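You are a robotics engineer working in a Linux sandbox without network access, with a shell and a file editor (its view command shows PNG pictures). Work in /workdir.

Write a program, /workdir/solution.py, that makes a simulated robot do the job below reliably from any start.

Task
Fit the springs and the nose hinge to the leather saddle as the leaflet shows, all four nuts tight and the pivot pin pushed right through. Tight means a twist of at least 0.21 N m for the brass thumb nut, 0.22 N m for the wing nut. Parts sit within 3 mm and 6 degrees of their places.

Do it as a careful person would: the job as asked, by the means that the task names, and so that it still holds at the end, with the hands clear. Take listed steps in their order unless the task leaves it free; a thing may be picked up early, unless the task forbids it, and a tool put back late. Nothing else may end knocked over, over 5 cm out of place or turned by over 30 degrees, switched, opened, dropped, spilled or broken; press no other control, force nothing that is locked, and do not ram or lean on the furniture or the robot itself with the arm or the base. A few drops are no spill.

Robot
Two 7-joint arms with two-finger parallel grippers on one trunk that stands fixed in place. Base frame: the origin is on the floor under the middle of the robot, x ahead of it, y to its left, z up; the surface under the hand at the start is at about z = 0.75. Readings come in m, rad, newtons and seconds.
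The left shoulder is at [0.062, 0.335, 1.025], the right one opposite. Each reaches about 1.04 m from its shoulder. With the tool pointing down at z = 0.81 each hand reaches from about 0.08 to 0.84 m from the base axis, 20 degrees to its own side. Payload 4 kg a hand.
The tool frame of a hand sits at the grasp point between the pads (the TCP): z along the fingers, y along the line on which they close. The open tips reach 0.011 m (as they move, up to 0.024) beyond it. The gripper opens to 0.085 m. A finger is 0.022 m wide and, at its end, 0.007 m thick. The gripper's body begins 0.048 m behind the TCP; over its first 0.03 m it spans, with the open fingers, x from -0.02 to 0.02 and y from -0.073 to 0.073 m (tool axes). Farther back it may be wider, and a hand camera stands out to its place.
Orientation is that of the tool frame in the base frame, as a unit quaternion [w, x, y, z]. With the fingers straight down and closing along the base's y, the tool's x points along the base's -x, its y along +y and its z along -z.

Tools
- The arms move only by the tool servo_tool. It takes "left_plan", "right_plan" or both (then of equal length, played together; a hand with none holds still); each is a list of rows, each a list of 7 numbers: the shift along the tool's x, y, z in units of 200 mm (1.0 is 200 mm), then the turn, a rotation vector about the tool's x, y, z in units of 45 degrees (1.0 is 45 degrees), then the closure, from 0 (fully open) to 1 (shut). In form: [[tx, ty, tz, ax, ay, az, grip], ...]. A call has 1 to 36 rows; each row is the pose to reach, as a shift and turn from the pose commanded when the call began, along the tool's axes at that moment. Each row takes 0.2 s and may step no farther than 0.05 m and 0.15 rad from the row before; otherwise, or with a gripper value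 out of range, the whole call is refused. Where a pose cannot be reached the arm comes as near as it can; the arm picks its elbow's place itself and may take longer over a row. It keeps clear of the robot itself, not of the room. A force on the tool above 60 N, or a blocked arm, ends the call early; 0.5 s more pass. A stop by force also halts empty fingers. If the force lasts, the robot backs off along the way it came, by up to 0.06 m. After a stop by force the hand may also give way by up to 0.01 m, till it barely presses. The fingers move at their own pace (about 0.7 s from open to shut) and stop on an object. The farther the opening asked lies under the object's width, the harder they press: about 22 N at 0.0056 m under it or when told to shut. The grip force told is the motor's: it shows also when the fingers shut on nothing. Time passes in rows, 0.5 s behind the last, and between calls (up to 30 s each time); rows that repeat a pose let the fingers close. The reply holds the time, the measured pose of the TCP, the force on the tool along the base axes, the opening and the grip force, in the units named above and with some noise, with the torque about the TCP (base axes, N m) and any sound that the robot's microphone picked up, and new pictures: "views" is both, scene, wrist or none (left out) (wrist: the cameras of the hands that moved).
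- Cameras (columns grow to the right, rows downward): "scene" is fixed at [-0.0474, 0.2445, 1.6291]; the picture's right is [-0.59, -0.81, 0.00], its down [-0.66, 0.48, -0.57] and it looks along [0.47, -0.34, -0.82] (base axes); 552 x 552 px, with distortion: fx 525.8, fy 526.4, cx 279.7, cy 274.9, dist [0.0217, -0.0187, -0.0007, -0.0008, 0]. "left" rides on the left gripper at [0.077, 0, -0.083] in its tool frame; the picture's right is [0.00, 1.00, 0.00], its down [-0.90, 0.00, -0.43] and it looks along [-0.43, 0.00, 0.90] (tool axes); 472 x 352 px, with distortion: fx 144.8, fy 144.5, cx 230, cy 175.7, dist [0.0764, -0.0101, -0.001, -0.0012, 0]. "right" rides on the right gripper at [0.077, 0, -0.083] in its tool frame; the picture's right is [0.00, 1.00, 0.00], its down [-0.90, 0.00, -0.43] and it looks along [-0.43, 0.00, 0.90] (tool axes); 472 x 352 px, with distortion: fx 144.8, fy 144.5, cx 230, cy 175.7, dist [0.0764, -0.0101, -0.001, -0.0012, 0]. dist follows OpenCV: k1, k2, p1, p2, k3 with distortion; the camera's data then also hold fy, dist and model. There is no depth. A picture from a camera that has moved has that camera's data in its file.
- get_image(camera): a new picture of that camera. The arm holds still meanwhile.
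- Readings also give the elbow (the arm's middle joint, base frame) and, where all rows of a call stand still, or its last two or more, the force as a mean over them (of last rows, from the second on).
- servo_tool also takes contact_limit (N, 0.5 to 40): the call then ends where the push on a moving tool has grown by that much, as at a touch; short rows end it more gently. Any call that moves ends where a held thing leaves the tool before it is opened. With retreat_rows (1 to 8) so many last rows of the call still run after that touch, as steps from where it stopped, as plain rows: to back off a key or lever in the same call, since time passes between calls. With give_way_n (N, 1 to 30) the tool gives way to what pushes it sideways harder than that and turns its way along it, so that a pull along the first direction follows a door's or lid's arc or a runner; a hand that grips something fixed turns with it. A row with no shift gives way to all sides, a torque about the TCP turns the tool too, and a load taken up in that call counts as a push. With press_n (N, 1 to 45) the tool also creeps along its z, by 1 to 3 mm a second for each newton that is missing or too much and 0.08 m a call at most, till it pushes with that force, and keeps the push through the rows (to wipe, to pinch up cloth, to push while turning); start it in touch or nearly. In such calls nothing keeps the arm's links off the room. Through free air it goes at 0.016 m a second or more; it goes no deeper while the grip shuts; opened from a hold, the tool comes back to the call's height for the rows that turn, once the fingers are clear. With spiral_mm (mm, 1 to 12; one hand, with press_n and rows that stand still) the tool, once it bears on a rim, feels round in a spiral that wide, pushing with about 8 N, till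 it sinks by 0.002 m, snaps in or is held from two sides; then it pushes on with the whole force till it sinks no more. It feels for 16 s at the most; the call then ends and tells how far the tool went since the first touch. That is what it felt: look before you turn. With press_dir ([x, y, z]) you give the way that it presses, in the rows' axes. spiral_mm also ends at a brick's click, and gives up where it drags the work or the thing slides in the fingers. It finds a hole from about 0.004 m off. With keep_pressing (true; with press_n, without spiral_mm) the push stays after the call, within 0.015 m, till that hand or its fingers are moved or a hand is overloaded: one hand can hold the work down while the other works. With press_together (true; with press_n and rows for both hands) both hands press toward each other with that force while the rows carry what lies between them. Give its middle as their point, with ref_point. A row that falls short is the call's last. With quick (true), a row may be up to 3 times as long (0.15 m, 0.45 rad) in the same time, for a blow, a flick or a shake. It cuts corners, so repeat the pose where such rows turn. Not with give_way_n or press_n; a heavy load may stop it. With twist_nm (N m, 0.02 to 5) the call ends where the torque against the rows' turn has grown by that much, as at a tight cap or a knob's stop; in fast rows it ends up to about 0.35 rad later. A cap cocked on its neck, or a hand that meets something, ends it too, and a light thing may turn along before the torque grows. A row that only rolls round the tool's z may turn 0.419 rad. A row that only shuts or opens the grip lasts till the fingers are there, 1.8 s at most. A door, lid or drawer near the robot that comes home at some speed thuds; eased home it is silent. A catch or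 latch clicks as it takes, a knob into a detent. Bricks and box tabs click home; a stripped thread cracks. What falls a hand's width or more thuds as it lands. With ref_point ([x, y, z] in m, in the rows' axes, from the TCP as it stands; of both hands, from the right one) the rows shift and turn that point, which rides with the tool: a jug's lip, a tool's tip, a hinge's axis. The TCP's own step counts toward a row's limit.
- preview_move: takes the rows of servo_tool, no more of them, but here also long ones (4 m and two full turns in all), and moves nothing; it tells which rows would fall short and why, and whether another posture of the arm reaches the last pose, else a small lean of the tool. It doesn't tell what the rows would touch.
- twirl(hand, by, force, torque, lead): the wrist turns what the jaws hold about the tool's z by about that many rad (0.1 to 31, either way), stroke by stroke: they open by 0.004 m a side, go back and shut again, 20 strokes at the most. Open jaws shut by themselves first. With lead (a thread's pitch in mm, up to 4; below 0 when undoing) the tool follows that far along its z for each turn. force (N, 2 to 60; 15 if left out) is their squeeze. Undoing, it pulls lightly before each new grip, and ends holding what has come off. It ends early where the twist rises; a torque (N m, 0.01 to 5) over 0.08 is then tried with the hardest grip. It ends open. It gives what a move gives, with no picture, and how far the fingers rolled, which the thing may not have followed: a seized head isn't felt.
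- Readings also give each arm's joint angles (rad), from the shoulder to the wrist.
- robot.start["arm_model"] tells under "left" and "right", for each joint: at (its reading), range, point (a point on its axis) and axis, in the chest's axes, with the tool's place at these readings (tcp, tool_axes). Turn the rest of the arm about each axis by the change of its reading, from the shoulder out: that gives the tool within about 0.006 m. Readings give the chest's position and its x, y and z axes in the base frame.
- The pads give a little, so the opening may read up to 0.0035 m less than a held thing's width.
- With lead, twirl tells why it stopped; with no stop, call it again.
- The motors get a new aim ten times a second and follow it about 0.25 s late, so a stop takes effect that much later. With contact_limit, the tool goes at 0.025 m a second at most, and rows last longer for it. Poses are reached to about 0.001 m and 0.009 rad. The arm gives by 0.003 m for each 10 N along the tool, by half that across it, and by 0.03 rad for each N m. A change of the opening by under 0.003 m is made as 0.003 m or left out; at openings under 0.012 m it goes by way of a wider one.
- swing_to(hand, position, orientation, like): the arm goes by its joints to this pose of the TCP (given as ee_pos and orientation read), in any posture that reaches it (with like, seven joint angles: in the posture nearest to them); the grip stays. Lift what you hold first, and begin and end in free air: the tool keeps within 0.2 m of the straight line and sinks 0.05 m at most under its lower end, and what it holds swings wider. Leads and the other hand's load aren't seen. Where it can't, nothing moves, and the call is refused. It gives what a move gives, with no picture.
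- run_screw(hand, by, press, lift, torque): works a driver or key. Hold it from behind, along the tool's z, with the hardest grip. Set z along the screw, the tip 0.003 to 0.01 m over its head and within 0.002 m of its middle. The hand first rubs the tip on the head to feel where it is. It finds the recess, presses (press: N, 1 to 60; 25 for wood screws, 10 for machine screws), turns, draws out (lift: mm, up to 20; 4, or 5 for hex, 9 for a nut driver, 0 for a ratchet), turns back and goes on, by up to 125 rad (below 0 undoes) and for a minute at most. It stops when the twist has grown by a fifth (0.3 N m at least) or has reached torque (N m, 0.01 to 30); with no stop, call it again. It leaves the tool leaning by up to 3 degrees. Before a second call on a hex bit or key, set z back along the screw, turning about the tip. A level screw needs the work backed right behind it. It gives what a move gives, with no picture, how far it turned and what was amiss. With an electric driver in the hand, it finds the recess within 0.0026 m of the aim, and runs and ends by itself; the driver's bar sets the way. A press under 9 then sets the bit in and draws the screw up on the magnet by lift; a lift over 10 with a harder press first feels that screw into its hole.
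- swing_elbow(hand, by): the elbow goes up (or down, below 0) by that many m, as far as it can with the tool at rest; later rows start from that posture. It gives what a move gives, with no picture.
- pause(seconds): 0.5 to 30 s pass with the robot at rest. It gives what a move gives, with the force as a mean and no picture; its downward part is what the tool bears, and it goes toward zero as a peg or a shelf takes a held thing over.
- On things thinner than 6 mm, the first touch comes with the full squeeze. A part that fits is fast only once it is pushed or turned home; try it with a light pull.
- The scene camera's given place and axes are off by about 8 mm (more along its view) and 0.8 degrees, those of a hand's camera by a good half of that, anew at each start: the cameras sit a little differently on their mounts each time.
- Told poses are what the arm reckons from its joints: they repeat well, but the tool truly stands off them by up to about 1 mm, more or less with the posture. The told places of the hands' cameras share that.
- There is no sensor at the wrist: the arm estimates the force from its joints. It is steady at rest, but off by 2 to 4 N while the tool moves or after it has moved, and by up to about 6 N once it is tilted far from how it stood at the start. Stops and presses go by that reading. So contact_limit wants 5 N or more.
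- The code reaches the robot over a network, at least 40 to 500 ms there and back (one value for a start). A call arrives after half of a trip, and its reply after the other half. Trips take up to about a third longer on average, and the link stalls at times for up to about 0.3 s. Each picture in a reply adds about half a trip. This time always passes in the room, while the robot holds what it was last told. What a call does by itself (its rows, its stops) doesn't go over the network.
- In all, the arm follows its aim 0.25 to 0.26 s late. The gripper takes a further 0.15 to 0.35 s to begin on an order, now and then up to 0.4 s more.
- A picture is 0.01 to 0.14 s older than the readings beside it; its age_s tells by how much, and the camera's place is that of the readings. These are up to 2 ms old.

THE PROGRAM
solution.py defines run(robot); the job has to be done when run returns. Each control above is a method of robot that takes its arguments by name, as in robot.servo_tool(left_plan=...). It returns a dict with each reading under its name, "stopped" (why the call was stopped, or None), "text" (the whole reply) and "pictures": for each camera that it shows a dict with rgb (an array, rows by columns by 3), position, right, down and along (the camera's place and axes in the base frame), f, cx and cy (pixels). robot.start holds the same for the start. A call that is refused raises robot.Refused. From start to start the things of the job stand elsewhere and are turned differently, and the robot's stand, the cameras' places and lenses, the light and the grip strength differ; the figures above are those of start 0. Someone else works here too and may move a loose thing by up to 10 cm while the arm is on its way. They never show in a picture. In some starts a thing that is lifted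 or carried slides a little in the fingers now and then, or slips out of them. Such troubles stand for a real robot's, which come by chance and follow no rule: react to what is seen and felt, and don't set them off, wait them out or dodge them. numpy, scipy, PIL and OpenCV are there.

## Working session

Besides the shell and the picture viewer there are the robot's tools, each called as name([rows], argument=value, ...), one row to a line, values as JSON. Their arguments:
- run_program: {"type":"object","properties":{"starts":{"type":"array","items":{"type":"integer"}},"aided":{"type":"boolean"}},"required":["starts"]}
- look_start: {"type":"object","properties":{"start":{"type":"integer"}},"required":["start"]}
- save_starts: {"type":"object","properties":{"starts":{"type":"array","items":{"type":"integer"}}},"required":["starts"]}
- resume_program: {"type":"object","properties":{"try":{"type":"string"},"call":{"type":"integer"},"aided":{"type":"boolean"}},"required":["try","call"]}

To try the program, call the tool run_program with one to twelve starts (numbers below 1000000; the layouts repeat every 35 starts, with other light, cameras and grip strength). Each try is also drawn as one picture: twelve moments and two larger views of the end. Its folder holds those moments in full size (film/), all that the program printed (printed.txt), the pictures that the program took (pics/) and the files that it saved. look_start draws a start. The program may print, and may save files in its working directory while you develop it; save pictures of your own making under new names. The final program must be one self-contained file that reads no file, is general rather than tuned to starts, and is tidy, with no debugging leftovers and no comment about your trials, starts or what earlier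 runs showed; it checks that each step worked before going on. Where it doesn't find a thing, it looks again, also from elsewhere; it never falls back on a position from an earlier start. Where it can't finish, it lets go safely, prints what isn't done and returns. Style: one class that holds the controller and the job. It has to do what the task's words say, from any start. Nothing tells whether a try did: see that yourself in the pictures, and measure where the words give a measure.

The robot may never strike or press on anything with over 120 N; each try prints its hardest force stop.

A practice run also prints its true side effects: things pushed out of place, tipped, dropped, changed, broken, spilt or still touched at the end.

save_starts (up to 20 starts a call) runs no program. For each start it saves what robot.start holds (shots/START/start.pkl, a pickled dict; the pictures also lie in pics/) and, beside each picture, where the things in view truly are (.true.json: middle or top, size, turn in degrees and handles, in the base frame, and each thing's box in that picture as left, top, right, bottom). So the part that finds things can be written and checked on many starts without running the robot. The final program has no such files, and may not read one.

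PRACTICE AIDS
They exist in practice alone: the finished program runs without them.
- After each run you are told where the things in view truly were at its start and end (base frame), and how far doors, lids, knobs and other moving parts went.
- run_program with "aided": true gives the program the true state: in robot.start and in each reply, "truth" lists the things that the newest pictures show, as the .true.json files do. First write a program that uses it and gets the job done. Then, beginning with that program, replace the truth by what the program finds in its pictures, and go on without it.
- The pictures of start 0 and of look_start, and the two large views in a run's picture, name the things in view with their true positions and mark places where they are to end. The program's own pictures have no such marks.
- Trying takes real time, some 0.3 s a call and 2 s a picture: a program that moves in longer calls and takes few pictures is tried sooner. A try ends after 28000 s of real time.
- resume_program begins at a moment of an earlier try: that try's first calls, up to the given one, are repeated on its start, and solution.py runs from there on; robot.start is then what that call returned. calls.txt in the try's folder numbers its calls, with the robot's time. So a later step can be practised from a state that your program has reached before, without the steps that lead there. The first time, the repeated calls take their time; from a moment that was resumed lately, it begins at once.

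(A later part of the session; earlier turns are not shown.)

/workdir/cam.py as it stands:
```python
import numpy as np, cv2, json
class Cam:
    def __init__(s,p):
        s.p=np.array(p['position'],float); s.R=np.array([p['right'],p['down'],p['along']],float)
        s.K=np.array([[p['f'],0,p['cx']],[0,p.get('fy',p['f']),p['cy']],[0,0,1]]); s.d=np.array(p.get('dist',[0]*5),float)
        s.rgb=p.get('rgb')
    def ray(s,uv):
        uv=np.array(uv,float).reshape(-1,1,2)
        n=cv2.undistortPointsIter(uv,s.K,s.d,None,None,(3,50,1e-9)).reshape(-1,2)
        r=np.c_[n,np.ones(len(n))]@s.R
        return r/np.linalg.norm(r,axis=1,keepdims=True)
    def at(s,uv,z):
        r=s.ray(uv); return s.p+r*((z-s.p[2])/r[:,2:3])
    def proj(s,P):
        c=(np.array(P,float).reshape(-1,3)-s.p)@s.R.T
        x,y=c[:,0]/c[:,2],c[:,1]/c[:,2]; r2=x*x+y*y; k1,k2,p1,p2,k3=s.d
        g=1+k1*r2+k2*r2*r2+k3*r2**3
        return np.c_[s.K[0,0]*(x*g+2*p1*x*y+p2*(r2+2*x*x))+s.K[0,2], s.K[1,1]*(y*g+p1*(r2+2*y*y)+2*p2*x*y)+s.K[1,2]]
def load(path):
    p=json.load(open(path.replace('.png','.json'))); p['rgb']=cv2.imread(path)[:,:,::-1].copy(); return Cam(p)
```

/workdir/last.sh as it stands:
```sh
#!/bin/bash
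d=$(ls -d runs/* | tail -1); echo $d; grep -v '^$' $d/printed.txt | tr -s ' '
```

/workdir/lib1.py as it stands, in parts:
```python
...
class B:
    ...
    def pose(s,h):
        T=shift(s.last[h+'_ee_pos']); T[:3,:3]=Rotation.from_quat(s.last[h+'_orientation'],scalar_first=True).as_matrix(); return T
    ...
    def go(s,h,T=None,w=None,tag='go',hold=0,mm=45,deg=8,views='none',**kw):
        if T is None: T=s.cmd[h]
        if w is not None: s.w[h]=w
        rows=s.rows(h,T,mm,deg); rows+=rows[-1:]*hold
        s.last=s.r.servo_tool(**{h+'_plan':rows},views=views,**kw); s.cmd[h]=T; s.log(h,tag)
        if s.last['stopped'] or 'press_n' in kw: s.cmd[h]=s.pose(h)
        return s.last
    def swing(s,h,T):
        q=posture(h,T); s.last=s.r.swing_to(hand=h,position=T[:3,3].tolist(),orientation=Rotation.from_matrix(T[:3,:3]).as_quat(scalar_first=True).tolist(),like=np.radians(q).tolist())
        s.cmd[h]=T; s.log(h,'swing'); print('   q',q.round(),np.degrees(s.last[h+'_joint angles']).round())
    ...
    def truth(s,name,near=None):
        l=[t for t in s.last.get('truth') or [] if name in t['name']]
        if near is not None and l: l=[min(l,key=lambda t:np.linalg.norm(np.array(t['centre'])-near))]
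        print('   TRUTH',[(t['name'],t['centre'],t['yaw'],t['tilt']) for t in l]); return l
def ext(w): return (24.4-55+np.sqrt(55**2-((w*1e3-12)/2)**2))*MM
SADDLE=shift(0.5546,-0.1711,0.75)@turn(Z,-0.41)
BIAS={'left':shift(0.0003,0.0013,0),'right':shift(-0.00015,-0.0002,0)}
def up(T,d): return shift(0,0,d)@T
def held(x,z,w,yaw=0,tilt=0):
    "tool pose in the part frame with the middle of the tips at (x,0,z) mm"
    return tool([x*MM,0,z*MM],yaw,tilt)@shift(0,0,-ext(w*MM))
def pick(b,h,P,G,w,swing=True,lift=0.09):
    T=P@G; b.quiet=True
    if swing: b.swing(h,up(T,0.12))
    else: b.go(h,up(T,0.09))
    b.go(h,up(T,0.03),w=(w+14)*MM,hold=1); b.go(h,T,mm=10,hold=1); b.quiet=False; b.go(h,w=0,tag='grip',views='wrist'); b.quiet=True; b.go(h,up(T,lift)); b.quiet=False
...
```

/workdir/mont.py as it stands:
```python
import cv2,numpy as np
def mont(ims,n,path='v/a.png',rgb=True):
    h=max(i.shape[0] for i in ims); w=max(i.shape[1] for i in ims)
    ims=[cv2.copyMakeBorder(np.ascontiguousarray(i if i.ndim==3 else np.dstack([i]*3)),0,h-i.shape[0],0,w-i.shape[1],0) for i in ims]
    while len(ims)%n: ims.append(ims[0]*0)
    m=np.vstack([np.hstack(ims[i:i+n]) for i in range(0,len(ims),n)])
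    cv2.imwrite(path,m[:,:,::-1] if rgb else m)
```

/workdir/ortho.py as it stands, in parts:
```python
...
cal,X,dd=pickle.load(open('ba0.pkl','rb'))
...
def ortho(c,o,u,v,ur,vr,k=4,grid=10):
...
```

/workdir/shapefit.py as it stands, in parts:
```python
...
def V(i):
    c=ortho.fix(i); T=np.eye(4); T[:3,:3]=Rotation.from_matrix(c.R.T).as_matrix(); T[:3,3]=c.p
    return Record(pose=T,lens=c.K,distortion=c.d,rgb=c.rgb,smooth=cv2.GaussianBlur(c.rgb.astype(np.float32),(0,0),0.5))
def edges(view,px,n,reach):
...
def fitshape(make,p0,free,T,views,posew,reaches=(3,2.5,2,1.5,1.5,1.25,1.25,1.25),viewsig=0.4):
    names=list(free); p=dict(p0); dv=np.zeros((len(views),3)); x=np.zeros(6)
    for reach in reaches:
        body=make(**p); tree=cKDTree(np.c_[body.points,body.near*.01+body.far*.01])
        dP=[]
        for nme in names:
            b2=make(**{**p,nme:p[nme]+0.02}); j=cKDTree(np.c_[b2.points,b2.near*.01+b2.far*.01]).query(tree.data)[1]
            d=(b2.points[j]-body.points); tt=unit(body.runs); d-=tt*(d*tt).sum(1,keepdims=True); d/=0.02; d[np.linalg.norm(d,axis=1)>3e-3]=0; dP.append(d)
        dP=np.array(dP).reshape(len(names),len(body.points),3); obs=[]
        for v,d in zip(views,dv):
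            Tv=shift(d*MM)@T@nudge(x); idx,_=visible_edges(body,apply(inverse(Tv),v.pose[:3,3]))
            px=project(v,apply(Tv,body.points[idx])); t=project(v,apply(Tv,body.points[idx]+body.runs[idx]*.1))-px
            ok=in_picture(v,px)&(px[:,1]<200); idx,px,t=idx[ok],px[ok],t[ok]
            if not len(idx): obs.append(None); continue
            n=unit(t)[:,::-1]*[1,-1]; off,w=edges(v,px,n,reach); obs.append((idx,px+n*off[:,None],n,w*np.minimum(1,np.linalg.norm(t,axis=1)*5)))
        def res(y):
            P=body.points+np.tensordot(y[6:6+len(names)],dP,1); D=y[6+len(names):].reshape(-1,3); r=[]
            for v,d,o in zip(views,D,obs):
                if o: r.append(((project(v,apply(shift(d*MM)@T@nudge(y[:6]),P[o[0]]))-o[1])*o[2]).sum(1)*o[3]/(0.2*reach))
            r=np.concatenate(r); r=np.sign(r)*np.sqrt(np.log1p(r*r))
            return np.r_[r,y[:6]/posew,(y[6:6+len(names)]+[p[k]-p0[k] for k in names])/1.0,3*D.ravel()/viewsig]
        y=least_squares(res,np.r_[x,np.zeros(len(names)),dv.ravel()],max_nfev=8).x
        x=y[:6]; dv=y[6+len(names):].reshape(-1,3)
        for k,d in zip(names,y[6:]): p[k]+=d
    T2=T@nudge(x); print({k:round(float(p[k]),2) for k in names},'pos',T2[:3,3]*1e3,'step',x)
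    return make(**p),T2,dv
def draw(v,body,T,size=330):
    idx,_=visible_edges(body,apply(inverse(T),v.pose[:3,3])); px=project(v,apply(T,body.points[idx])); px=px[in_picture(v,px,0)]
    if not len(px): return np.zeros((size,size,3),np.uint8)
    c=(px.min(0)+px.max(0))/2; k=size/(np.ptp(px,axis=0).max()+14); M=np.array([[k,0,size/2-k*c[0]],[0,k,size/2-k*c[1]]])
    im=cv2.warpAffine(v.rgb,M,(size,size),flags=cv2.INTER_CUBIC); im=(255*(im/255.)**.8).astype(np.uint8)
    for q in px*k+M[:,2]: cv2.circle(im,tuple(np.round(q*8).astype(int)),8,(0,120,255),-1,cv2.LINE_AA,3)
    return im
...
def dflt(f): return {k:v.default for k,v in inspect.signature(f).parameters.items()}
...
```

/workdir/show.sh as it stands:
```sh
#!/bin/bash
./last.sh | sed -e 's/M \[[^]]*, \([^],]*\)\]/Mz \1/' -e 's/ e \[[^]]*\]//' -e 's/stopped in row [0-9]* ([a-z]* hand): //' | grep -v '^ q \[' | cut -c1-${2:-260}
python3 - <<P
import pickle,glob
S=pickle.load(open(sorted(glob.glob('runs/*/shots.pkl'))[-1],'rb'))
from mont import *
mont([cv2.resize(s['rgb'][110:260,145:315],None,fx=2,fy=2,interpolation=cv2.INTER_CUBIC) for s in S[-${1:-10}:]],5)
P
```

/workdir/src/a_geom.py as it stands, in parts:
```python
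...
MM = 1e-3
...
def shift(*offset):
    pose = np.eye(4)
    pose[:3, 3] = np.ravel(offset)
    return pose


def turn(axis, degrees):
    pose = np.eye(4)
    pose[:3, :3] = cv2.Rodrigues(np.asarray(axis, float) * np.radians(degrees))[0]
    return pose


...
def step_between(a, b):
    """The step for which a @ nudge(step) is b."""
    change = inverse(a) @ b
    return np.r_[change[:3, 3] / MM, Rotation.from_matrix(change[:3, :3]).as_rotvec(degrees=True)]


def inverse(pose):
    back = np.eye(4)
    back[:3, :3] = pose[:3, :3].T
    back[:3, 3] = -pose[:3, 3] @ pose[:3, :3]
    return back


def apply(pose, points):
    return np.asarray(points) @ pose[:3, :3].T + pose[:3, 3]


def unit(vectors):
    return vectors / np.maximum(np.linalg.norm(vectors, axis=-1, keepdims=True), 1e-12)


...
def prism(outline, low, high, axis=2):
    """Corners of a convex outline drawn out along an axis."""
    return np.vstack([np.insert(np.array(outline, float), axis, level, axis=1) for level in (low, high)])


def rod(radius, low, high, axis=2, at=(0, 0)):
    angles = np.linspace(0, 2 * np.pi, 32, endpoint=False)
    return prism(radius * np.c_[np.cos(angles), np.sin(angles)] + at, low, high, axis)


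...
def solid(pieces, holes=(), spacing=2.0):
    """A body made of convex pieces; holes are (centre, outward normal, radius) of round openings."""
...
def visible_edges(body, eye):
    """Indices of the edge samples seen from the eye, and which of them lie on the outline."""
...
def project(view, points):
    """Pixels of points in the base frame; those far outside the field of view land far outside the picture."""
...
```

View /workdir/v/a.png

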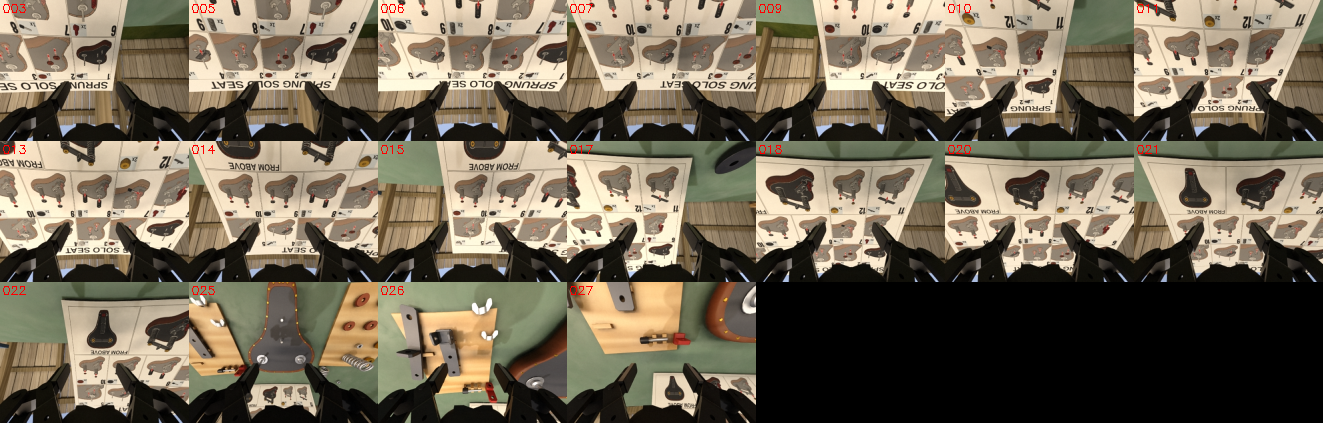

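```bash
cd /workdir; python3 - <<'P'
import cv2
im=cv2.imread('runs/003_start0/pics/007_right.png')[::-1,::-1][120:290,40:440]
cv2.imwrite('v/a.png',cv2.resize(im,None,fx=3,fy=3,interpolation=cv2.INTER_CUBIC))
P
```

```text
(no output)
```

View /workdir/v/a.png

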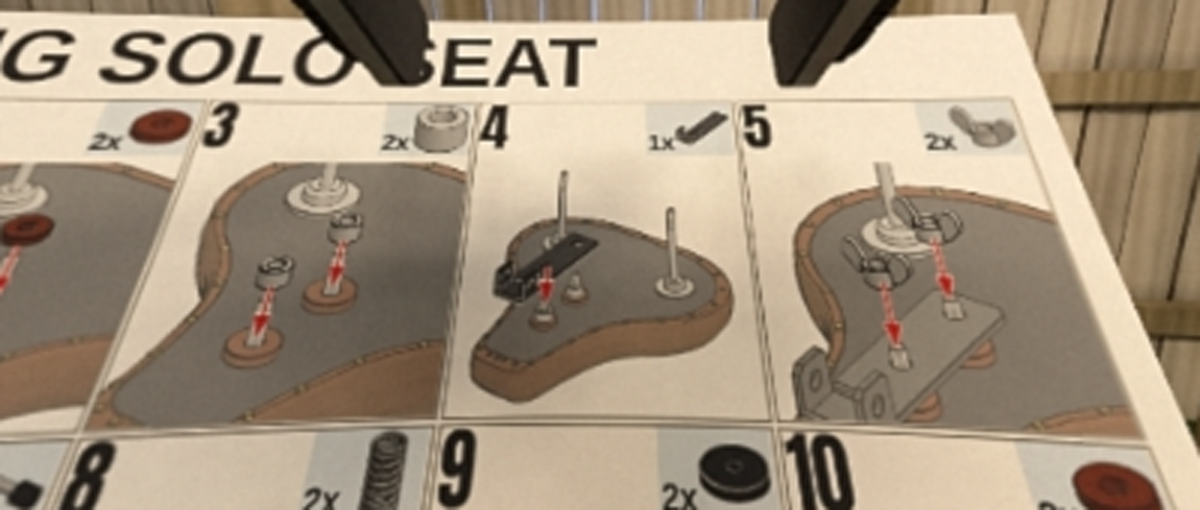

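```bash
cd /workdir; cat src/a_geom.py lib1.py > solution.py; cat >> solution.py <<'P'
def run(robot):
    b=B(robot); h='right'; b.w[h]=0; b.quiet=True
    H=BIAS[h]@SADDLE@shift(-133.7*MM,0,64*MM); G=held(-15,-3,37.4,0)
    for dx in (-1.5,1.5,-1.5,0,1.5,-2.5,-1.5):
        T=H@shift(dx*MM,0,0)@G
        b.go(h,up(H@G,0.001)); b.go(h,up(T,0.001),hold=1); b.go(h,up(T,-0.0005),hold=2); print(dx,b.last['right_contact_force'],b.last['right_ee_pos'])
        b.go(h,w=0.046,hold=1); b.go(h,up(T,0.04),hold=5,views='wrist'); b.truth('nose hinge')
        G=held(25,-3,37.4,0); b.go(h,up(H@G,0.04)); t=[t['tilt'] for t in b.shots[-1]['truth'] if t['name']=='nose hinge'][0]
        T=H@shift(-.008,0,0)@turn(Y,-t)@shift(.008,0,0)@G
        b.go(h,T,mm=10,hold=1); b.go(h,w=0); b.go(h,up(H@G,-0.001),contact_limit=6,mm=1)
    print('\n'*2500)
P
```

```text
(no output)
```

resume_program(try="011_start0", call=50, aided=true)

```text
start 0: the program ran to its end; ended at 251 s after 63 calls; force stops 0; side effects: seat hinge is still touched; picture: runs/012_start0/film.png
truly, at the start (base frame, m): coil spring middle [0.655, 0.037, 0.769], turned -90.0 degrees; spring cup middle [0.761, 0.066, 0.757], turned -172.0 degrees; thick leather washer middle [0.44, 0.12, 0.77], turned -90.0 degrees; coil spring middle [0.565, 0.114, 0.794], turned 123.0 degrees; spring cup middle [0.299, 0.14, 0.757], turned 141.0 degrees; thick leather washer middle [0.44, 0.055, 0.77], turned -90.0 degrees; spring cross bar middle [0.473, -0.56, 0.783], turned -11.0 degrees; thick leather washer middle [0.375, 0.12, 0.77], turned -90.0 degrees; hinge spacer middle [0.511, 0.128, 0.765], turned 155.0 degrees; thick leather washer middle [0.375, 0.055, 0.77], turned -90.0 degrees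; hinge spacer middle [0.726, 0.149, 0.755], turned 16.0 degrees; nose hinge middle [0.493, -0.477, 0.782], turned -86.0 degrees; pivot block middle [0.622, -0.35, 0.787], turned -1.0 degrees; pivot pin middle [0.623, -0.413, 0.78], turned -86.0 degrees; brass thumb nut middle [0.575, 0.197, 0.767], turned -90.0 degrees; brass thumb nut middle [0.507, 0.197, 0.767], turned -90.0 degrees
truly, at the end (base frame, m): coil spring middle [0.655, 0.037, 0.769], turned -90.0 degrees; spring cup middle [0.761, 0.066, 0.757], turned -172.0 degrees; thick leather washer middle [0.44, 0.12, 0.77], turned -90.0 degrees; coil spring middle [0.565, 0.114, 0.794], turned 123.0 degrees; spring cup middle [0.299, 0.14, 0.757], turned 141.0 degrees; thick leather washer middle [0.477, -0.17, 0.799], turned -91.0 degrees; spring cross bar middle [0.473, -0.56, 0.783], turned -11.0 degrees; thick leather washer middle [0.375, 0.12, 0.77], turned -90.0 degrees; hinge spacer middle [0.477, -0.17, 0.807], turned 152.0 degrees; thick leather washer middle [0.421, -0.169, 0.799], turned -90.0 degrees; hinge spacer middle [0.422, -0.17, 0.807], turned 24.0 degrees; nose hinge middle [0.422, -0.17, 0.827], turned -90.0 degrees; pivot block middle [0.622, -0.35, 0.787], turned -1.0 degrees; pivot pin middle [0.623, -0.413, 0.78], turned -86.0 degrees; brass thumb nut middle [0.575, 0.197, 0.767], turned -90.0 degrees; brass thumb nut middle [0.507, 0.197, 0.767], turned -90.0 degrees
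```

```bash
cd /workdir; ./show.sh 10 170
```

```text
runs/012_start0
-1.5 [1.1, 0.9, 0.5] [0.4037, -0.1696, 0.8331]
 TRUTH [('nose hinge', [0.421, -0.169, 0.827], -90.0, 2)]
1.5 [-0.8, -0.4, 1.9] [0.4469, -0.1706, 0.8343]
 TRUTH [('nose hinge', [0.419, -0.17, 0.829], -91.0, 15)]
-1.5 [-0.1, -0.9, 2.7] [0.4446, -0.1702, 0.8341]
 TRUTH [('nose hinge', [0.421, -0.17, 0.827], -90.0, 2)]
0 [0.3, 0.0, 1.5] [0.4458, -0.1696, 0.8334]
 TRUTH [('nose hinge', [0.421, -0.169, 0.828], -90.0, 6)]
206.1 go p [ 445.5 -170.3 834.4] F [-1.5, 1.1, 3.6] Mz 0.1 w 38.0 21.6 ['TOUCH']
1.5 [-2.2, 0.2, 7.2] [0.4466, -0.1708, 0.8342]
 TRUTH [('nose hinge', [0.419, -0.17, 0.829], -90.0, 16)]
-2.5 [1.4, -2.0, 2.5] [0.4439, -0.1703, 0.834]
 TRUTH [('nose hinge', [0.421, -0.17, 0.827], -90.0, 2)]
-1.5 [4.7, -1.3, 2.2] [0.4456, -0.1708, 0.8332]
 TRUTH [('nose hinge', [0.421, -0.17, 0.827], -90.0, 2)]
```

```bash
cd /workdir
cat ortho.py | head -20; tail -12 runs/012_start0/calls.txt; python3 - <<'P'
import pickle
from mont import *
S=pickle.load(open('runs/005_start0/shots.pkl','rb'))
from shapefit import *
ims=[]
for p in ((.433,-.376,.768),(.381,-.399,.768)):
  for i in (10,11,12,13):
    v=V(i); c=project(v,np.array(p)); d=np.linalg.norm(v.pose[:3,3]-p); k=d*38
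    ims.append(cv2.warpAffine(v.rgb,np.array([[k,0,160-k*c[0]],[0,k,160-k*c[1]]]),(320,320),flags=cv2.INTER_CUBIC))
mont(ims,4)
P
```

```text
import pickle
from cam import *
from mont import *
from scipy.spatial.transform import Rotation as Rot
S=pickle.load(open('runs/005_start0/shots.pkl','rb'))
cal,X,dd=pickle.load(open('ba0.pkl','rb'))
def fix(i):
    s=S[i]; d=dd.get(i,np.zeros(6)); c=Cam(s); e=cal[s['hand']]; c.p=c.p+c.R.T@e[:3]*1e-3+d[:3]*1e-3; c.R=Rot.from_rotvec(np.radians(e[3:6]+d[3:])).as_matrix()@c.R; return c
def ortho(c,o,u,v,ur,vr,k=4,grid=10):
    U,V=np.meshgrid(np.arange(ur[0],ur[1],1/k),np.arange(vr[1],vr[0],-1/k))
    P=np.array(o)+(U[...,None]*np.array(u)+V[...,None]*np.array(v))*1e-3
    m=c.proj(P).reshape(U.shape+(2,)).astype(np.float32)
    im=cv2.remap(c.rgb,m,None,cv2.INTER_CUBIC); im=(255*(im/255.)**0.75).astype(np.uint8)
    for a in range(-300,300,grid):
        for b in range(-300,300,grid):
            cv2.circle(im,(int((a-ur[0])*k),int((vr[1]-b)*k)),3 if a==0==b else 1,(0,0,255),-1)
    return im
def ax(yaw): a=np.radians(yaw); return np.array([np.cos(a),np.sin(a),0]),np.array([-np.sin(a),np.cos(a),0])
Z=np.array([0,0,1.])
if __name__=='__main__':
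102 232.8 s servo_tool
103 234.7 s servo_tool
104 236.2 s servo_tool
105 237.2 s servo_tool
106 238.5 s servo_tool
107 239.9 s servo_tool
108 242.0 s servo_tool
109 244.1 s servo_tool
110 245.3 s servo_tool
111 247.1 s servo_tool
112 249.1 s servo_tool
113 250.6 s servo_tool
```

View /workdir/v/a.png

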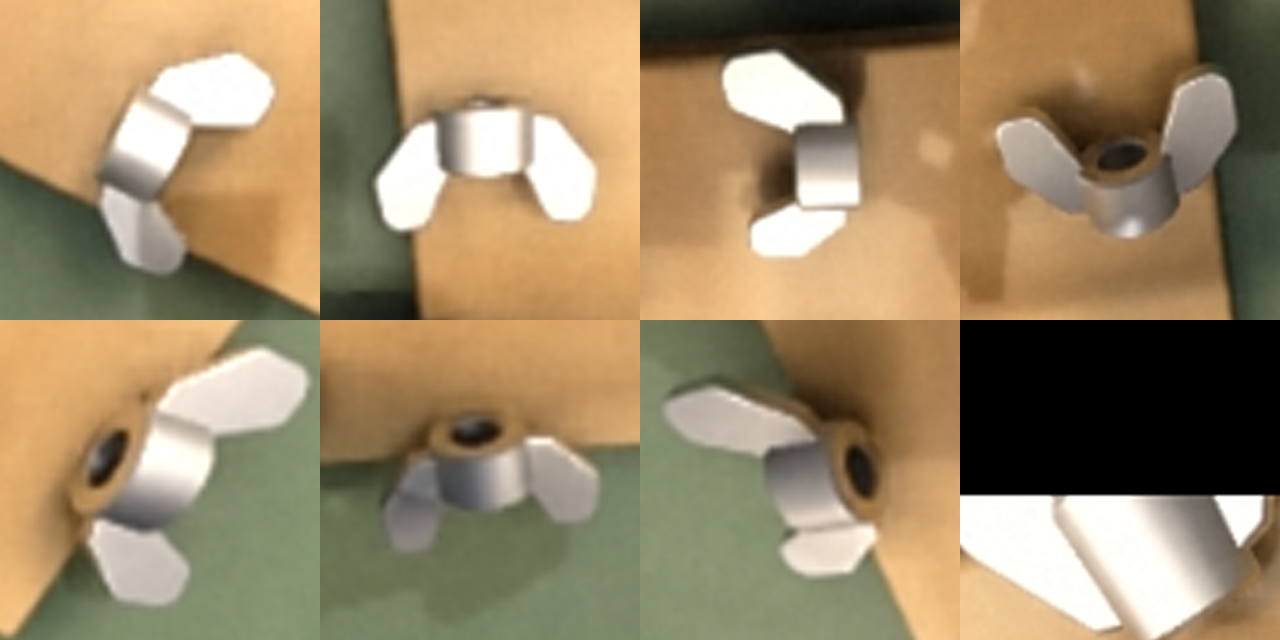

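```bash
cd /workdir; cat > fit2.py <<'P'
from shapefit import *
def wing(r=8,h=11,t=1.5,a=19.4,z0=1.8,x1=12,z1=3.2,z2=11.6,z3=17.5,x4=17,z4=21.6,x5=11.8,z5=21,z6=10):
    o=np.array([(6,z0),(x1,z1),(a,z2),(a,z3),(x4,z4),(x5,z5),(6,z6)])
    return solid([rod(r,0,h),prism(o,-t,t,0),prism(o*[-1,1],-t,t,0)],[((0,0,h),Z,4),((0,0,0),-Z,4)])
def quality(b,T,vs,dv):
    q=[]
    for v,d in zip(vs,dv):
        Tv=shift(d*MM)@T; idx,_=visible_edges(b,apply(inverse(Tv),v.pose[:3,3])); px=project(v,apply(Tv,b.points[idx])); t=project(v,apply(Tv,b.points[idx]+b.runs[idx]*.1))-px
        off,w=edges(v,px,unit(t)[:,::-1]*[1,-1],1.5); q.append(np.mean(w*np.exp(-off**2/.5)))
    return np.mean(q)
if __name__=='__main__':
  ims=[]
  for P,ids in ((shift(.4435,-.3758,.768)@turn(Z,4)@turn(Y,-90),(10,11,12,13)),(shift(.381,-.399,.768)@turn(Z,13)@shift(0.0105,0,0)@turn(Y,-90),(10,11,12))):
    vs=[V(i) for i in ids]; R=[]
    for roll in (-25,-10,10,25):
        b,T,dv=fitshape(wing,dflt(wing),[],P@turn(Z,roll),vs,np.array([9,9,9,30,30,30.]),reaches=(4,3,3,2.5,2,2,1.5,1.5)); R.append((quality(b,T,vs,dv),T))
    print([r[0] for r in R]); T=max(R,key=lambda r:r[0])[1]
    b,T,dv=fitshape(wing,dflt(wing),list(dflt(wing)),T,vs,np.array([9,9,9,30,30,30.]),reaches=(2,2,1.5,1.5,1.25,1.25)); print(quality(b,T,vs,dv),step_between(P,T))
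    ims+=[draw(v,b,shift(d*MM)@T,300) for v,d in zip(vs,dv)]
  mont(ims,4)
P
python3 fit2.py
```

```text
{} pos [ 442.89 -375.9   768.16] step [ 0.17  0.02  0.62 -0.11 -2.38 23.98]
{} pos [ 442.89 -375.9   768.17] step [ 0.17 -0.02  0.62 -0.43 -2.32  8.98]
{} pos [ 442.89 -375.9   768.16] step [  0.15  -0.08   0.62  -0.82  -2.24 -11.01]
{} pos [ 442.89 -375.91  768.16] step [  0.12  -0.13   0.62  -1.13  -2.1  -26.03]
[np.float64(0.6423049013532058), np.float64(0.6417707698252804), np.float64(0.645154528284568), np.float64(0.6448371333702497)]
{'r': 8.31, 'h': 10.19, 't': 1.83, 'a': 18.98, 'z0': 1.92, 'x1': 11.88, 'z1': 2.89, 'z2': 11.39, 'z3': 17.56, 'x4': 16.92, 'z4': 20.94, 'x5': 11.13, 'z5': 20.33, 'z6': 9.55} pos [ 442.71 -375.88  768.39] step [ 0.23  0.03  0.17 -0.15  0.38  0.79]
0.7205296100550671 [ 0.39 -0.02  0.8  -0.78 -1.91 -0.23]
{} pos [ 390.53 -397.66  767.86] step [ 0.23 -0.82  0.92 -0.24 -2.3  24.95]
{} pos [ 390.56 -397.62  767.92] step [ 0.06 -0.8   0.88 -0.45 -2.19 10.02]
{} pos [ 390.55 -397.61  767.91] step [-0.23 -0.77  0.88 -0.82 -2.04 -9.94]
{} pos [ 390.56 -397.62  767.9 ] step [ -0.43  -0.69   0.88  -1.09  -1.96 -24.97]
[np.float64(0.6927793005207148), np.float64(0.6934682361840663), np.float64(0.690441760980684), np.float64(0.6934299588481578)]
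{'r': 8.39, 'h': 10.2, 't': 1.78, 'a': 18.99, 'z0': 1.5, 'x1': 12.13, 'z1': 2.71, 'z2': 11.11, 'z3': 17.73, 'x4': 16.53, 'z4': 21.02, 'x5': 11.43, 'z5': 20.6, 'z6': 9.48} pos [ 390.41 -397.66  767.82] step [-0.09 -0.01  0.16 -0.13  0.97  0.19]
0.7622354876121152 [-0.18 -0.81  1.03 -0.77 -1.17  0.2 ]
```

View /workdir/v/a.png

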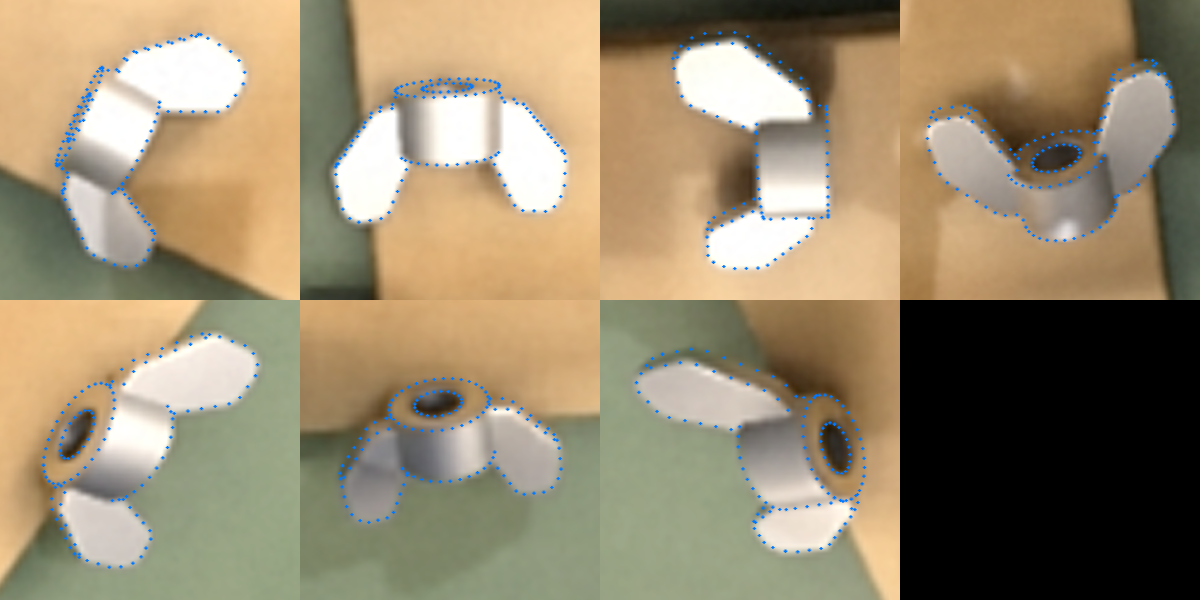

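```bash
cd /workdir
cat > fit3.py <<'P'
from fit2 import *
from cam import Cam
def VS(s):
    c=Cam(s); e=ortho.cal[s['hand']]; c.p=c.p+c.R.T@e[:3]*1e-3; c.R=Rotation.from_rotvec(np.radians(e[3:6])).as_matrix()@c.R
    T=np.eye(4); T[:3,:3]=Rotation.from_matrix(c.R.T).as_matrix(); T[:3,3]=c.p
    return Record(pose=T,lens=c.K,distortion=c.d,rgb=c.rgb,smooth=cv2.GaussianBlur(c.rgb.astype(np.float32),(0,0),0.5))
W=dict(r=8.3,h=10.2,t=1.8,a=19,z0=1.7,x1=12,z1=2.8,z2=11.25,z3=17.6,x4=16.7,z4=21,x5=11.3,z5=20.5,z6=9.5)
if __name__=='__main__':
  ims=[]
  for run,ids in (('011',(11,12,13,14)),('010',(0,1,4,8,9,11))):
    S=pickle.load(open(f'runs/{run}_start0/shots.pkl','rb'))
    for P in (shift(.4427,-.3759,.7683)@turn(Z,3.2)@turn(Y,-90),shift(.3904,-.3977,.7683)@turn(Z,12.2)@turn(Y,-90)):
      for i in ids:
        vs=[VS(S[i])]; R=[]
        for roll in (-20,0,20):
            so=sys.stdout; sys.stdout=open('/dev/null','w')
            try: b,T,dv=fitshape(wing,W,[],P@shift(0,np.radians(roll)*.0083,0)@turn(Z,roll),vs,np.array([.1,9,9,30,.5,30.]),reaches=(4,3,3,2.5,2,2,1.5,1.5),viewsig=.05); R.append((quality(b,T,vs,dv),T))
            except Exception: pass
            sys.stdout=so
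        if R: q,T=max(R,key=lambda r:r[0]); print(run,i,round(q,2),step_between(P,T)); ims.append(draw(vs[0],b,T,180))
  mont(ims,8)
P
sed -i 's/&(px\[:,1\]<200)/\&(px[:,1]<235)/' shapefit.py; python3 fit3.py
```

```text
011 11 0.63 [-0.37  3.95  0.09 -0.97  0.23 23.71]
011 12 0.67 [-0.33  3.73  1.03 -0.92  0.29 23.43]
011 13 0.66 [-0.32  3.74  1.16 -0.81  0.38 23.47]
011 14 0.61 [-0.33  3.89  0.63  0.17  0.14 26.34]
011 11 0.64 [-0.56  4.32 -0.18  1.17  0.44 21.09]
011 12 0.61 [-0.62  4.33  0.2   0.77 -0.01 22.51]
011 13 0.6 [-0.64  4.37  0.24  0.8  -0.23 22.57]
011 14 0.6 [-0.61  4.33  0.27  0.72  0.1  22.73]
010 0 0.64 [-0.04  0.44  0.69  0.73  0.17 -1.42]
010 1 0.65 [-0.02  0.35  0.37  0.41  0.21 -0.64]
010 4 0.62 [-0.04  0.08  0.33  1.34  0.1  -1.41]
010 0 0.65 [-0.09  0.68  0.15 -0.17 -0.37 -1.11]
010 1 0.63 [-0.08  0.7  -0.12  0.16 -0.18 -1.62]
010 4 0.59 [-0.09 -0.31 -0.11 -0.06 -0.24 -7.79]
010 8 0.6 [ -0.02  -1.85   0.69   0.78   0.38 -18.46]
010 9 0.58 [ -0.03  -1.88   0.65   0.74   0.4  -18.21]
010 11 0.56 [ -0.01  -1.17   0.83   0.94   0.32 -18.58]
```

View /workdir/v/a.png

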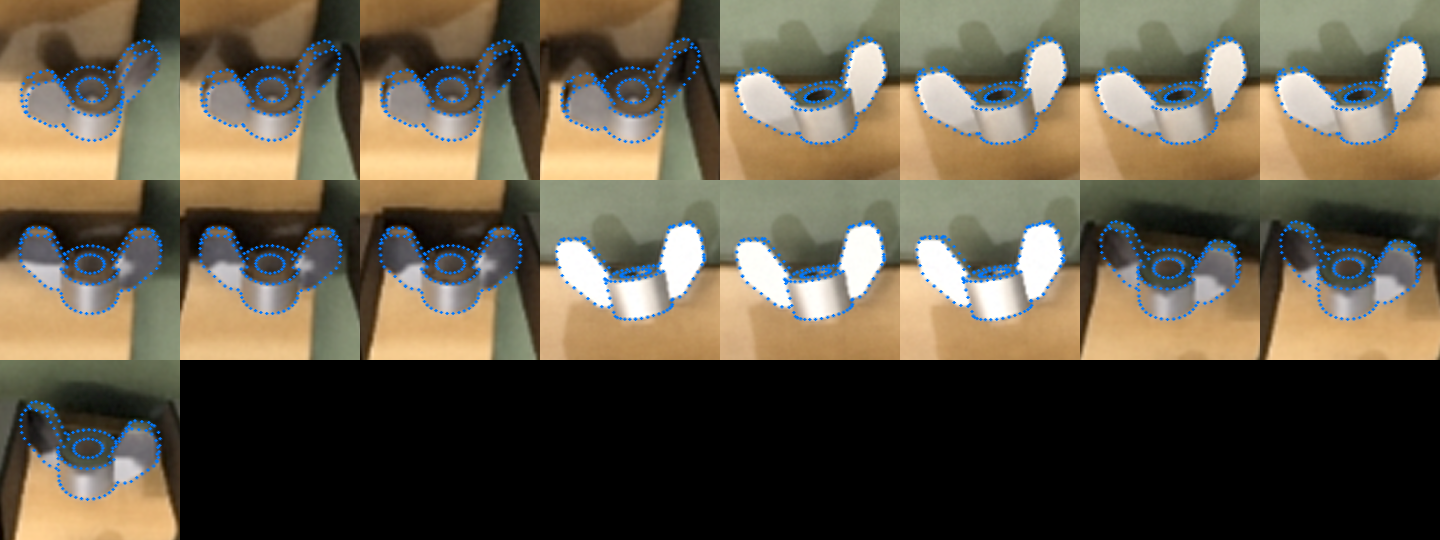

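```bash
cd /workdir; cat src/a_geom.py lib1.py > solution.py; cat >> solution.py <<'P'
def run(robot):
    b=B(robot); h='right'; b.w[h]=0.046; b.quiet=True
    b.go(h,up(b.cmd[h],0.08))
    P=shift(.4427,-.3759,.7683)@turn(Z,2.5)@turn(Y,-90)@shift(0,0.0038,0.0005)
    G=held(0,14.5,36,0,70)@shift(0,0,0.0045)@turn(Z,180)@shift(-0.005,0,0); T=P@G
    low=min((T@shift(s*.011,0,ext(.036)))[2,3] for s in(1,-1)); T=up(T,0.7605-low); G=inverse(P)@T
    b.swing(h,up(T,0.1)); b.go(h,up(T,0.03),w=0.050); b.quiet=False; b.go(h,T,mm=5,views='wrist',contact_limit=6)
    b.go(h,w=0,views='wrist'); b.go(h,up(T,0.08),views='wrist',mm=20)
    N=shift(0.335,-0.28,0.75)@turn(Z,-90); T=N@G
    b.swing(h,up(T,0.12)); b.go(h,up(T,0.005),views='wrist',hold=1); b.go(h,up(T,-0.003),contact_limit=5,mm=1,views='wrist',tag='touch'); print((b.pose(h)@inverse(G))[:3,3]*1e3)
    b.go(h,w=0.050,views='wrist'); b.go(h,up(T,0.12))
    T=N@held(0,1,16,90); b.swing(h,up(T,0.1)); b.go(h,up(T,0.03),views='wrist')
    print('\n'*2500)
P
```

```text
(no output)
```

resume_program(try="012_start0", call=109, aided=true)

```text
start 0: the program ran to its end; ended at 288 s after 13 calls; force stops 0; side effects: none; picture: runs/013_start0/film.png
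truly, at the start (base frame, m): coil spring middle [0.655, 0.037, 0.769], turned -90.0 degrees; spring cup middle [0.761, 0.066, 0.757], turned -172.0 degrees; thick leather washer middle [0.44, 0.12, 0.77], turned -90.0 degrees; coil spring middle [0.565, 0.114, 0.794], turned 123.0 degrees; spring cup middle [0.299, 0.14, 0.757], turned 141.0 degrees; thick leather washer middle [0.44, 0.055, 0.77], turned -90.0 degrees; spring cross bar middle [0.473, -0.56, 0.783], turned -11.0 degrees; thick leather washer middle [0.375, 0.12, 0.77], turned -90.0 degrees; hinge spacer middle [0.511, 0.128, 0.765], turned 155.0 degrees; thick leather washer middle [0.375, 0.055, 0.77], turned -90.0 degrees; hinge spacer middle [0.726, 0.149, 0.755], turned 16.0 degrees; nose hinge middle [0.493, -0.477, 0.782], turned -86.0 degrees; pivot block middle [0.622, -0.35, 0.787], turned -1.0 degrees; pivot pin middle [0.623, -0.413, 0.78], turned -86.0 degrees; brass thumb nut middle [0.575, 0.197, 0.767], turned -90.0 degrees; brass thumb nut middle [0.507, 0.197, 0.767], turned -90.0 degrees
truly, at the end (base frame, m): coil spring middle [0.655, 0.037, 0.769], turned -90.0 degrees; spring cup middle [0.761, 0.066, 0.757], turned -172.0 degrees; thick leather washer middle [0.44, 0.12, 0.77], turned -90.0 degrees; coil spring middle [0.565, 0.114, 0.794], turned 123.0 degrees; spring cup middle [0.299, 0.14, 0.757], turned 141.0 degrees; spring cross bar middle [0.48, -0.568, 0.783], turned -9.0 degrees; thick leather washer middle [0.375, 0.12, 0.77], turned -90.0 degrees; thick leather washer middle [0.421, -0.169, 0.799], turned -90.0 degrees; nose hinge middle [0.421, -0.17, 0.827], turned -90.0 degrees; pivot block middle [0.621, -0.353, 0.787], turned 1.0 degrees; pivot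 pin middle [0.624, -0.416, 0.78], turned -84.0 degrees; brass thumb nut middle [0.575, 0.197, 0.767], turned -90.0 degrees; brass thumb nut middle [0.507, 0.197, 0.767], turned -90.0 degrees; wing nut middle [0.382, -0.407, 0.768], turned -74.0 degrees; wing nut middle [0.335, -0.283, 0.761], turned -111.0 degrees; leather saddle middle [0.483, -0.17, 0.824], turned -90.0 degrees
```

```bash
cd /workdir; ./show.sh 10 170; tail -1 $(ls -d runs/*|tail -1)/calls.txt
```

```text
runs/013_start0
258.8 go p [ 426.3 -372.9 785.6] F [0.3, -0.3, 1.3] Mz 0.2 w 50.5 0.0 
260.7 go p [ 426.3 -373. 786.4] F [-0.2, -0.5, 2.0] Mz 0.19 w 16.0 21.2 
262.6 go p [ 426.2 -372.7 865.8] F [1.5, 0.2, 0.0] Mz -0.14 w 16.0 22.0 
269.0 swing p [ 335.3 -297.3 886.2] F [5.6, -3.4, -3.7] Mz 0.72 w 16.0 21.5 
270.7 go p [ 335. -297.8 771. ] F [6.6, -2.0, -1.0] Mz 1.05 w 16.0 21.6 
272.5 touch p [ 334.7 -297.7 770.5] F [6.1, -2.3, -1.4] Mz 0.92 w 16.0 21.9 ['TOUCH']
[ 334.71 -280.2 754.19]
274.3 go p [ 334.6 -297.6 770.8] F [6.0, -2.0, -0.9] Mz 0.9 w 50.2 0.1 
276.0 go p [ 335.7 -298.9 887.2] F [5.2, -2.1, -2.1] Mz 0.6 w 50.2 0.1 
286.1 swing p [ 335.5 -279.5 874.9] F [1.3, -0.2, 2.4] Mz 0.05 w 50.2 0.0 
287.4 go p [ 335.1 -279.9 805. ] F [1.4, 0.2, 1.3] Mz 0.08 w 50.2 0.0 
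122 287.4 s servo_tool
```

View /workdir/v/a.png

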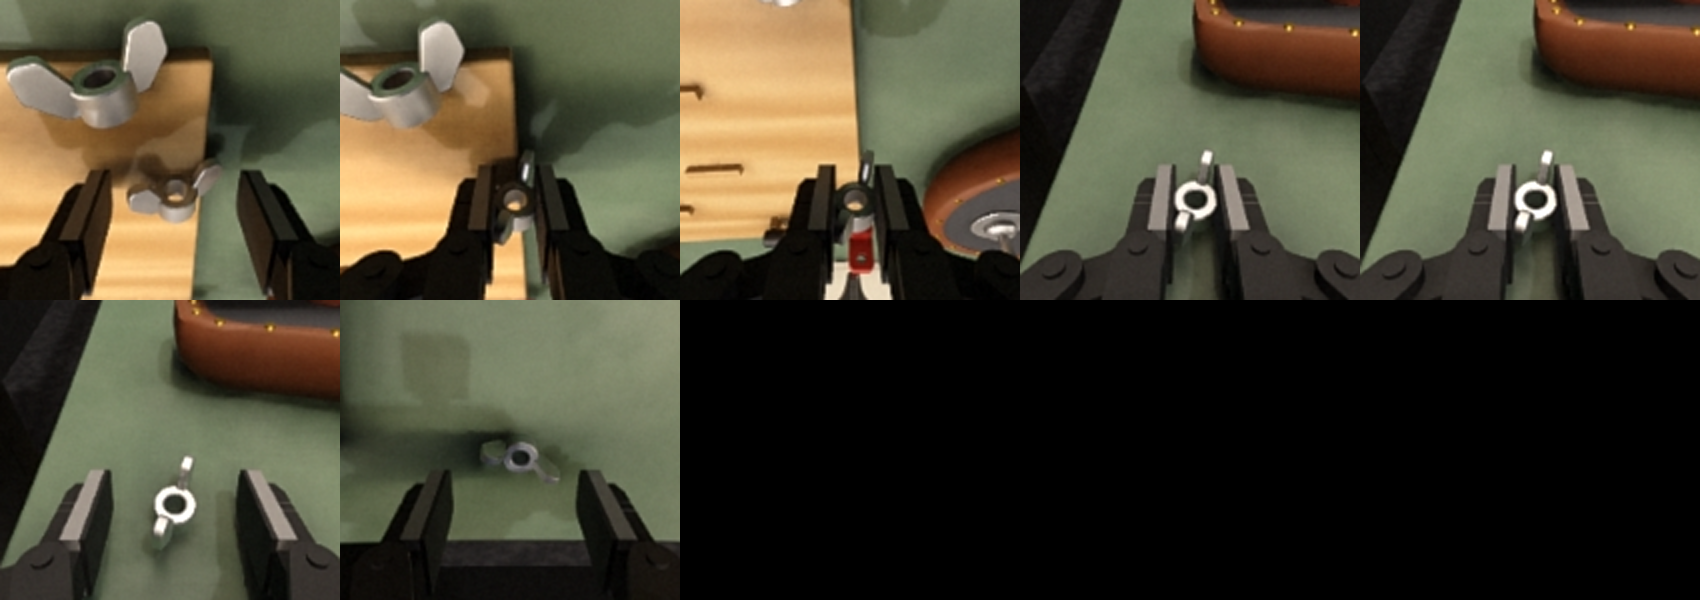

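```bash
cd /workdir
cat src/a_geom.py lib1.py > solution.py; cat >> solution.py <<'P'
def run(robot):
    b=B(robot); h='right'; b.w[h]=0.05; b.quiet=True
    G=held(0,1.5,16,0); pick(b,h,shift(.335,-.283,.75)@turn(Z,69),G,16,swing=False,lift=0.13)
    N=BIAS[h]@SADDLE@shift(-78*MM,0,68*MM)@turn(Z,100); T=N@G
    b.go(h,up(T,0.05),views='wrist'); b.go(h,up(T,0.012),hold=1); b.go(h,T,contact_limit=5,mm=1,views='wrist',tag='touch'); print((b.pose(h)@inverse(G))[:3,3]*1e3)
    for k in range(3):
        for j in range(2):
            T=b.cmd[h]@turn(Z,90); b.go(h,T,deg=8 if k==0 else 23,press_n=4,twist_nm=0.3,tag='turn'); T[2,3]=b.pose(h)[2,3]
        b.go(h,w=0.048,views='wrist',tag='open'); b.quiet=True
        for j in range(2): b.go(h,b.cmd[h]@turn(Z,-90),deg=23)
        b.go(h,w=0); b.quiet=False
    print('\n'*2500)
P
```

```text
(no output)
```

resume_program(try="013_start0", call=122, aided=true)

```text
start 0: the program ran to its end; ended at 351 s after 26 calls; force stops 0; side effects: seat wing1 is still touched; seat hinge is still touched; picture: runs/014_start0/film.png
truly, at the start (base frame, m): coil spring middle [0.655, 0.037, 0.769], turned -90.0 degrees; spring cup middle [0.761, 0.066, 0.757], turned -172.0 degrees; thick leather washer middle [0.44, 0.12, 0.77], turned -90.0 degrees; coil spring middle [0.565, 0.114, 0.794], turned 123.0 degrees; spring cup middle [0.299, 0.14, 0.757], turned 141.0 degrees; thick leather washer middle [0.44, 0.055, 0.77], turned -90.0 degrees; spring cross bar middle [0.473, -0.56, 0.783], turned -11.0 degrees; thick leather washer middle [0.375, 0.12, 0.77], turned -90.0 degrees; hinge spacer middle [0.511, 0.128, 0.765], turned 155.0 degrees; thick leather washer middle [0.375, 0.055, 0.77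], turned -90.0 degrees; hinge spacer middle [0.726, 0.149, 0.755], turned 16.0 degrees; nose hinge middle [0.493, -0.477, 0.782], turned -86.0 degrees; pivot block middle [0.622, -0.35, 0.787], turned -1.0 degrees; pivot pin middle [0.623, -0.413, 0.78], turned -86.0 degrees; brass thumb nut middle [0.575, 0.197, 0.767], turned -90.0 degrees; brass thumb nut middle [0.507, 0.197, 0.767], turned -90.0 degrees
truly, at the end (base frame, m): coil spring middle [0.655, 0.037, 0.769], turned -90.0 degrees; spring cup middle [0.761, 0.066, 0.757], turned -172.0 degrees; thick leather washer middle [0.44, 0.12, 0.77], turned -90.0 degrees; coil spring middle [0.565, 0.114, 0.794], turned 123.0 degrees; spring cup middle [0.299, 0.14, 0.757], turned 141.0 degrees; thick leather washer middle [0.477, -0.17, 0.799], turned -91.0 degrees; spring cross bar middle [0.48, -0.568, 0.783], turned -9.0 degrees; thick leather washer middle [0.375, 0.12, 0.77], turned -90.0 degrees; thick leather washer middle [0.421, -0.17, 0.799], turned -90.0 degrees; nose hinge middle [0.421, -0.171, 0.827], turned -89.0 degrees; pivot block middle [0.621, -0.353, 0.787], turned 1.0 degrees; pivot pin middle [0.624, -0.416, 0.78], turned -84.0 degrees; brass thumb nut middle [0.575, 0.197, 0.767], turned -90.0 degrees; brass thumb nut middle [0.507, 0.197, 0.767], turned -90.0 degrees; wing nut middle [0.382, -0.407, 0.768], turned -74.0 degrees; wing nut middle [0.477, -0.17, 0.834], turned 103.0 degrees
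```

```bash
cd /workdir; ./show.sh 10 330; tail -1 $(ls -d runs/*|tail -1)/calls.txt
```

```text
runs/014_start0
295.1 grip p [ 334.2 -283.1 776. ] F [1.1, 0.8, 2.0] Mz -0.06 w 16.7 21.8 
298.7 go p [ 475.9 -170.6 894.3] F [-0.1, -1.0, 2.1] Mz -0.14 w 16.7 21.9 
300.1 go p [ 475.7 -170.4 856.4] F [0.8, 0.5, 0.6] Mz 0.12 w 16.7 22.0 
302.5 touch p [ 476.6 -170.2 851.1] F [0.6, 0.2, 2.8] Mz 0.08 w 16.7 22.0 ['TOUCH']
[ 476.63 -170.16 825.24]
306.1 turn p [ 476.6 -170.3 850.7] F [2.8, 2.5, 6.6] Mz -0.05 w 16.7 21.5 
309.7 turn p [ 476.5 -170.6 850.2] F [0.9, 2.8, 4.6] Mz -0.05 w 16.7 21.4 
311.6 open p [ 475.8 -171.5 849. ] F [0.4, 0.0, 1.5] Mz -0.04 w 47.9 0.0 
322.1 turn p [ 476.6 -170.3 848.9] F [3.1, -1.6, 3.7] Mz -0.05 w 16.7 21.5 
326.5 turn p [ 476.5 -170.3 848.3] F [3.3, -0.7, 6.2] Mz 0.1 w 16.7 22.3 
328.4 open p [ 476.5 -170.3 848.3] F [0.8, -0.4, 2.0] Mz 0.07 w 47.9 0.1 
338.8 turn p [ 476.6 -170.3 845.7] F [1.8, 0.4, 7.2] Mz 0.02 w 16.7 21.7 
342.0 turn p [ 476.7 -170.1 845.2] F [1.6, 1.9, 2.8] Mz 0.21 w 16.7 22.0 
343.5 open p [ 475.7 -170.5 844.1] F [-1.3, 0.1, -0.2] Mz 0.14 w 47.9 0.0 
148 350.5 s servo_tool
```

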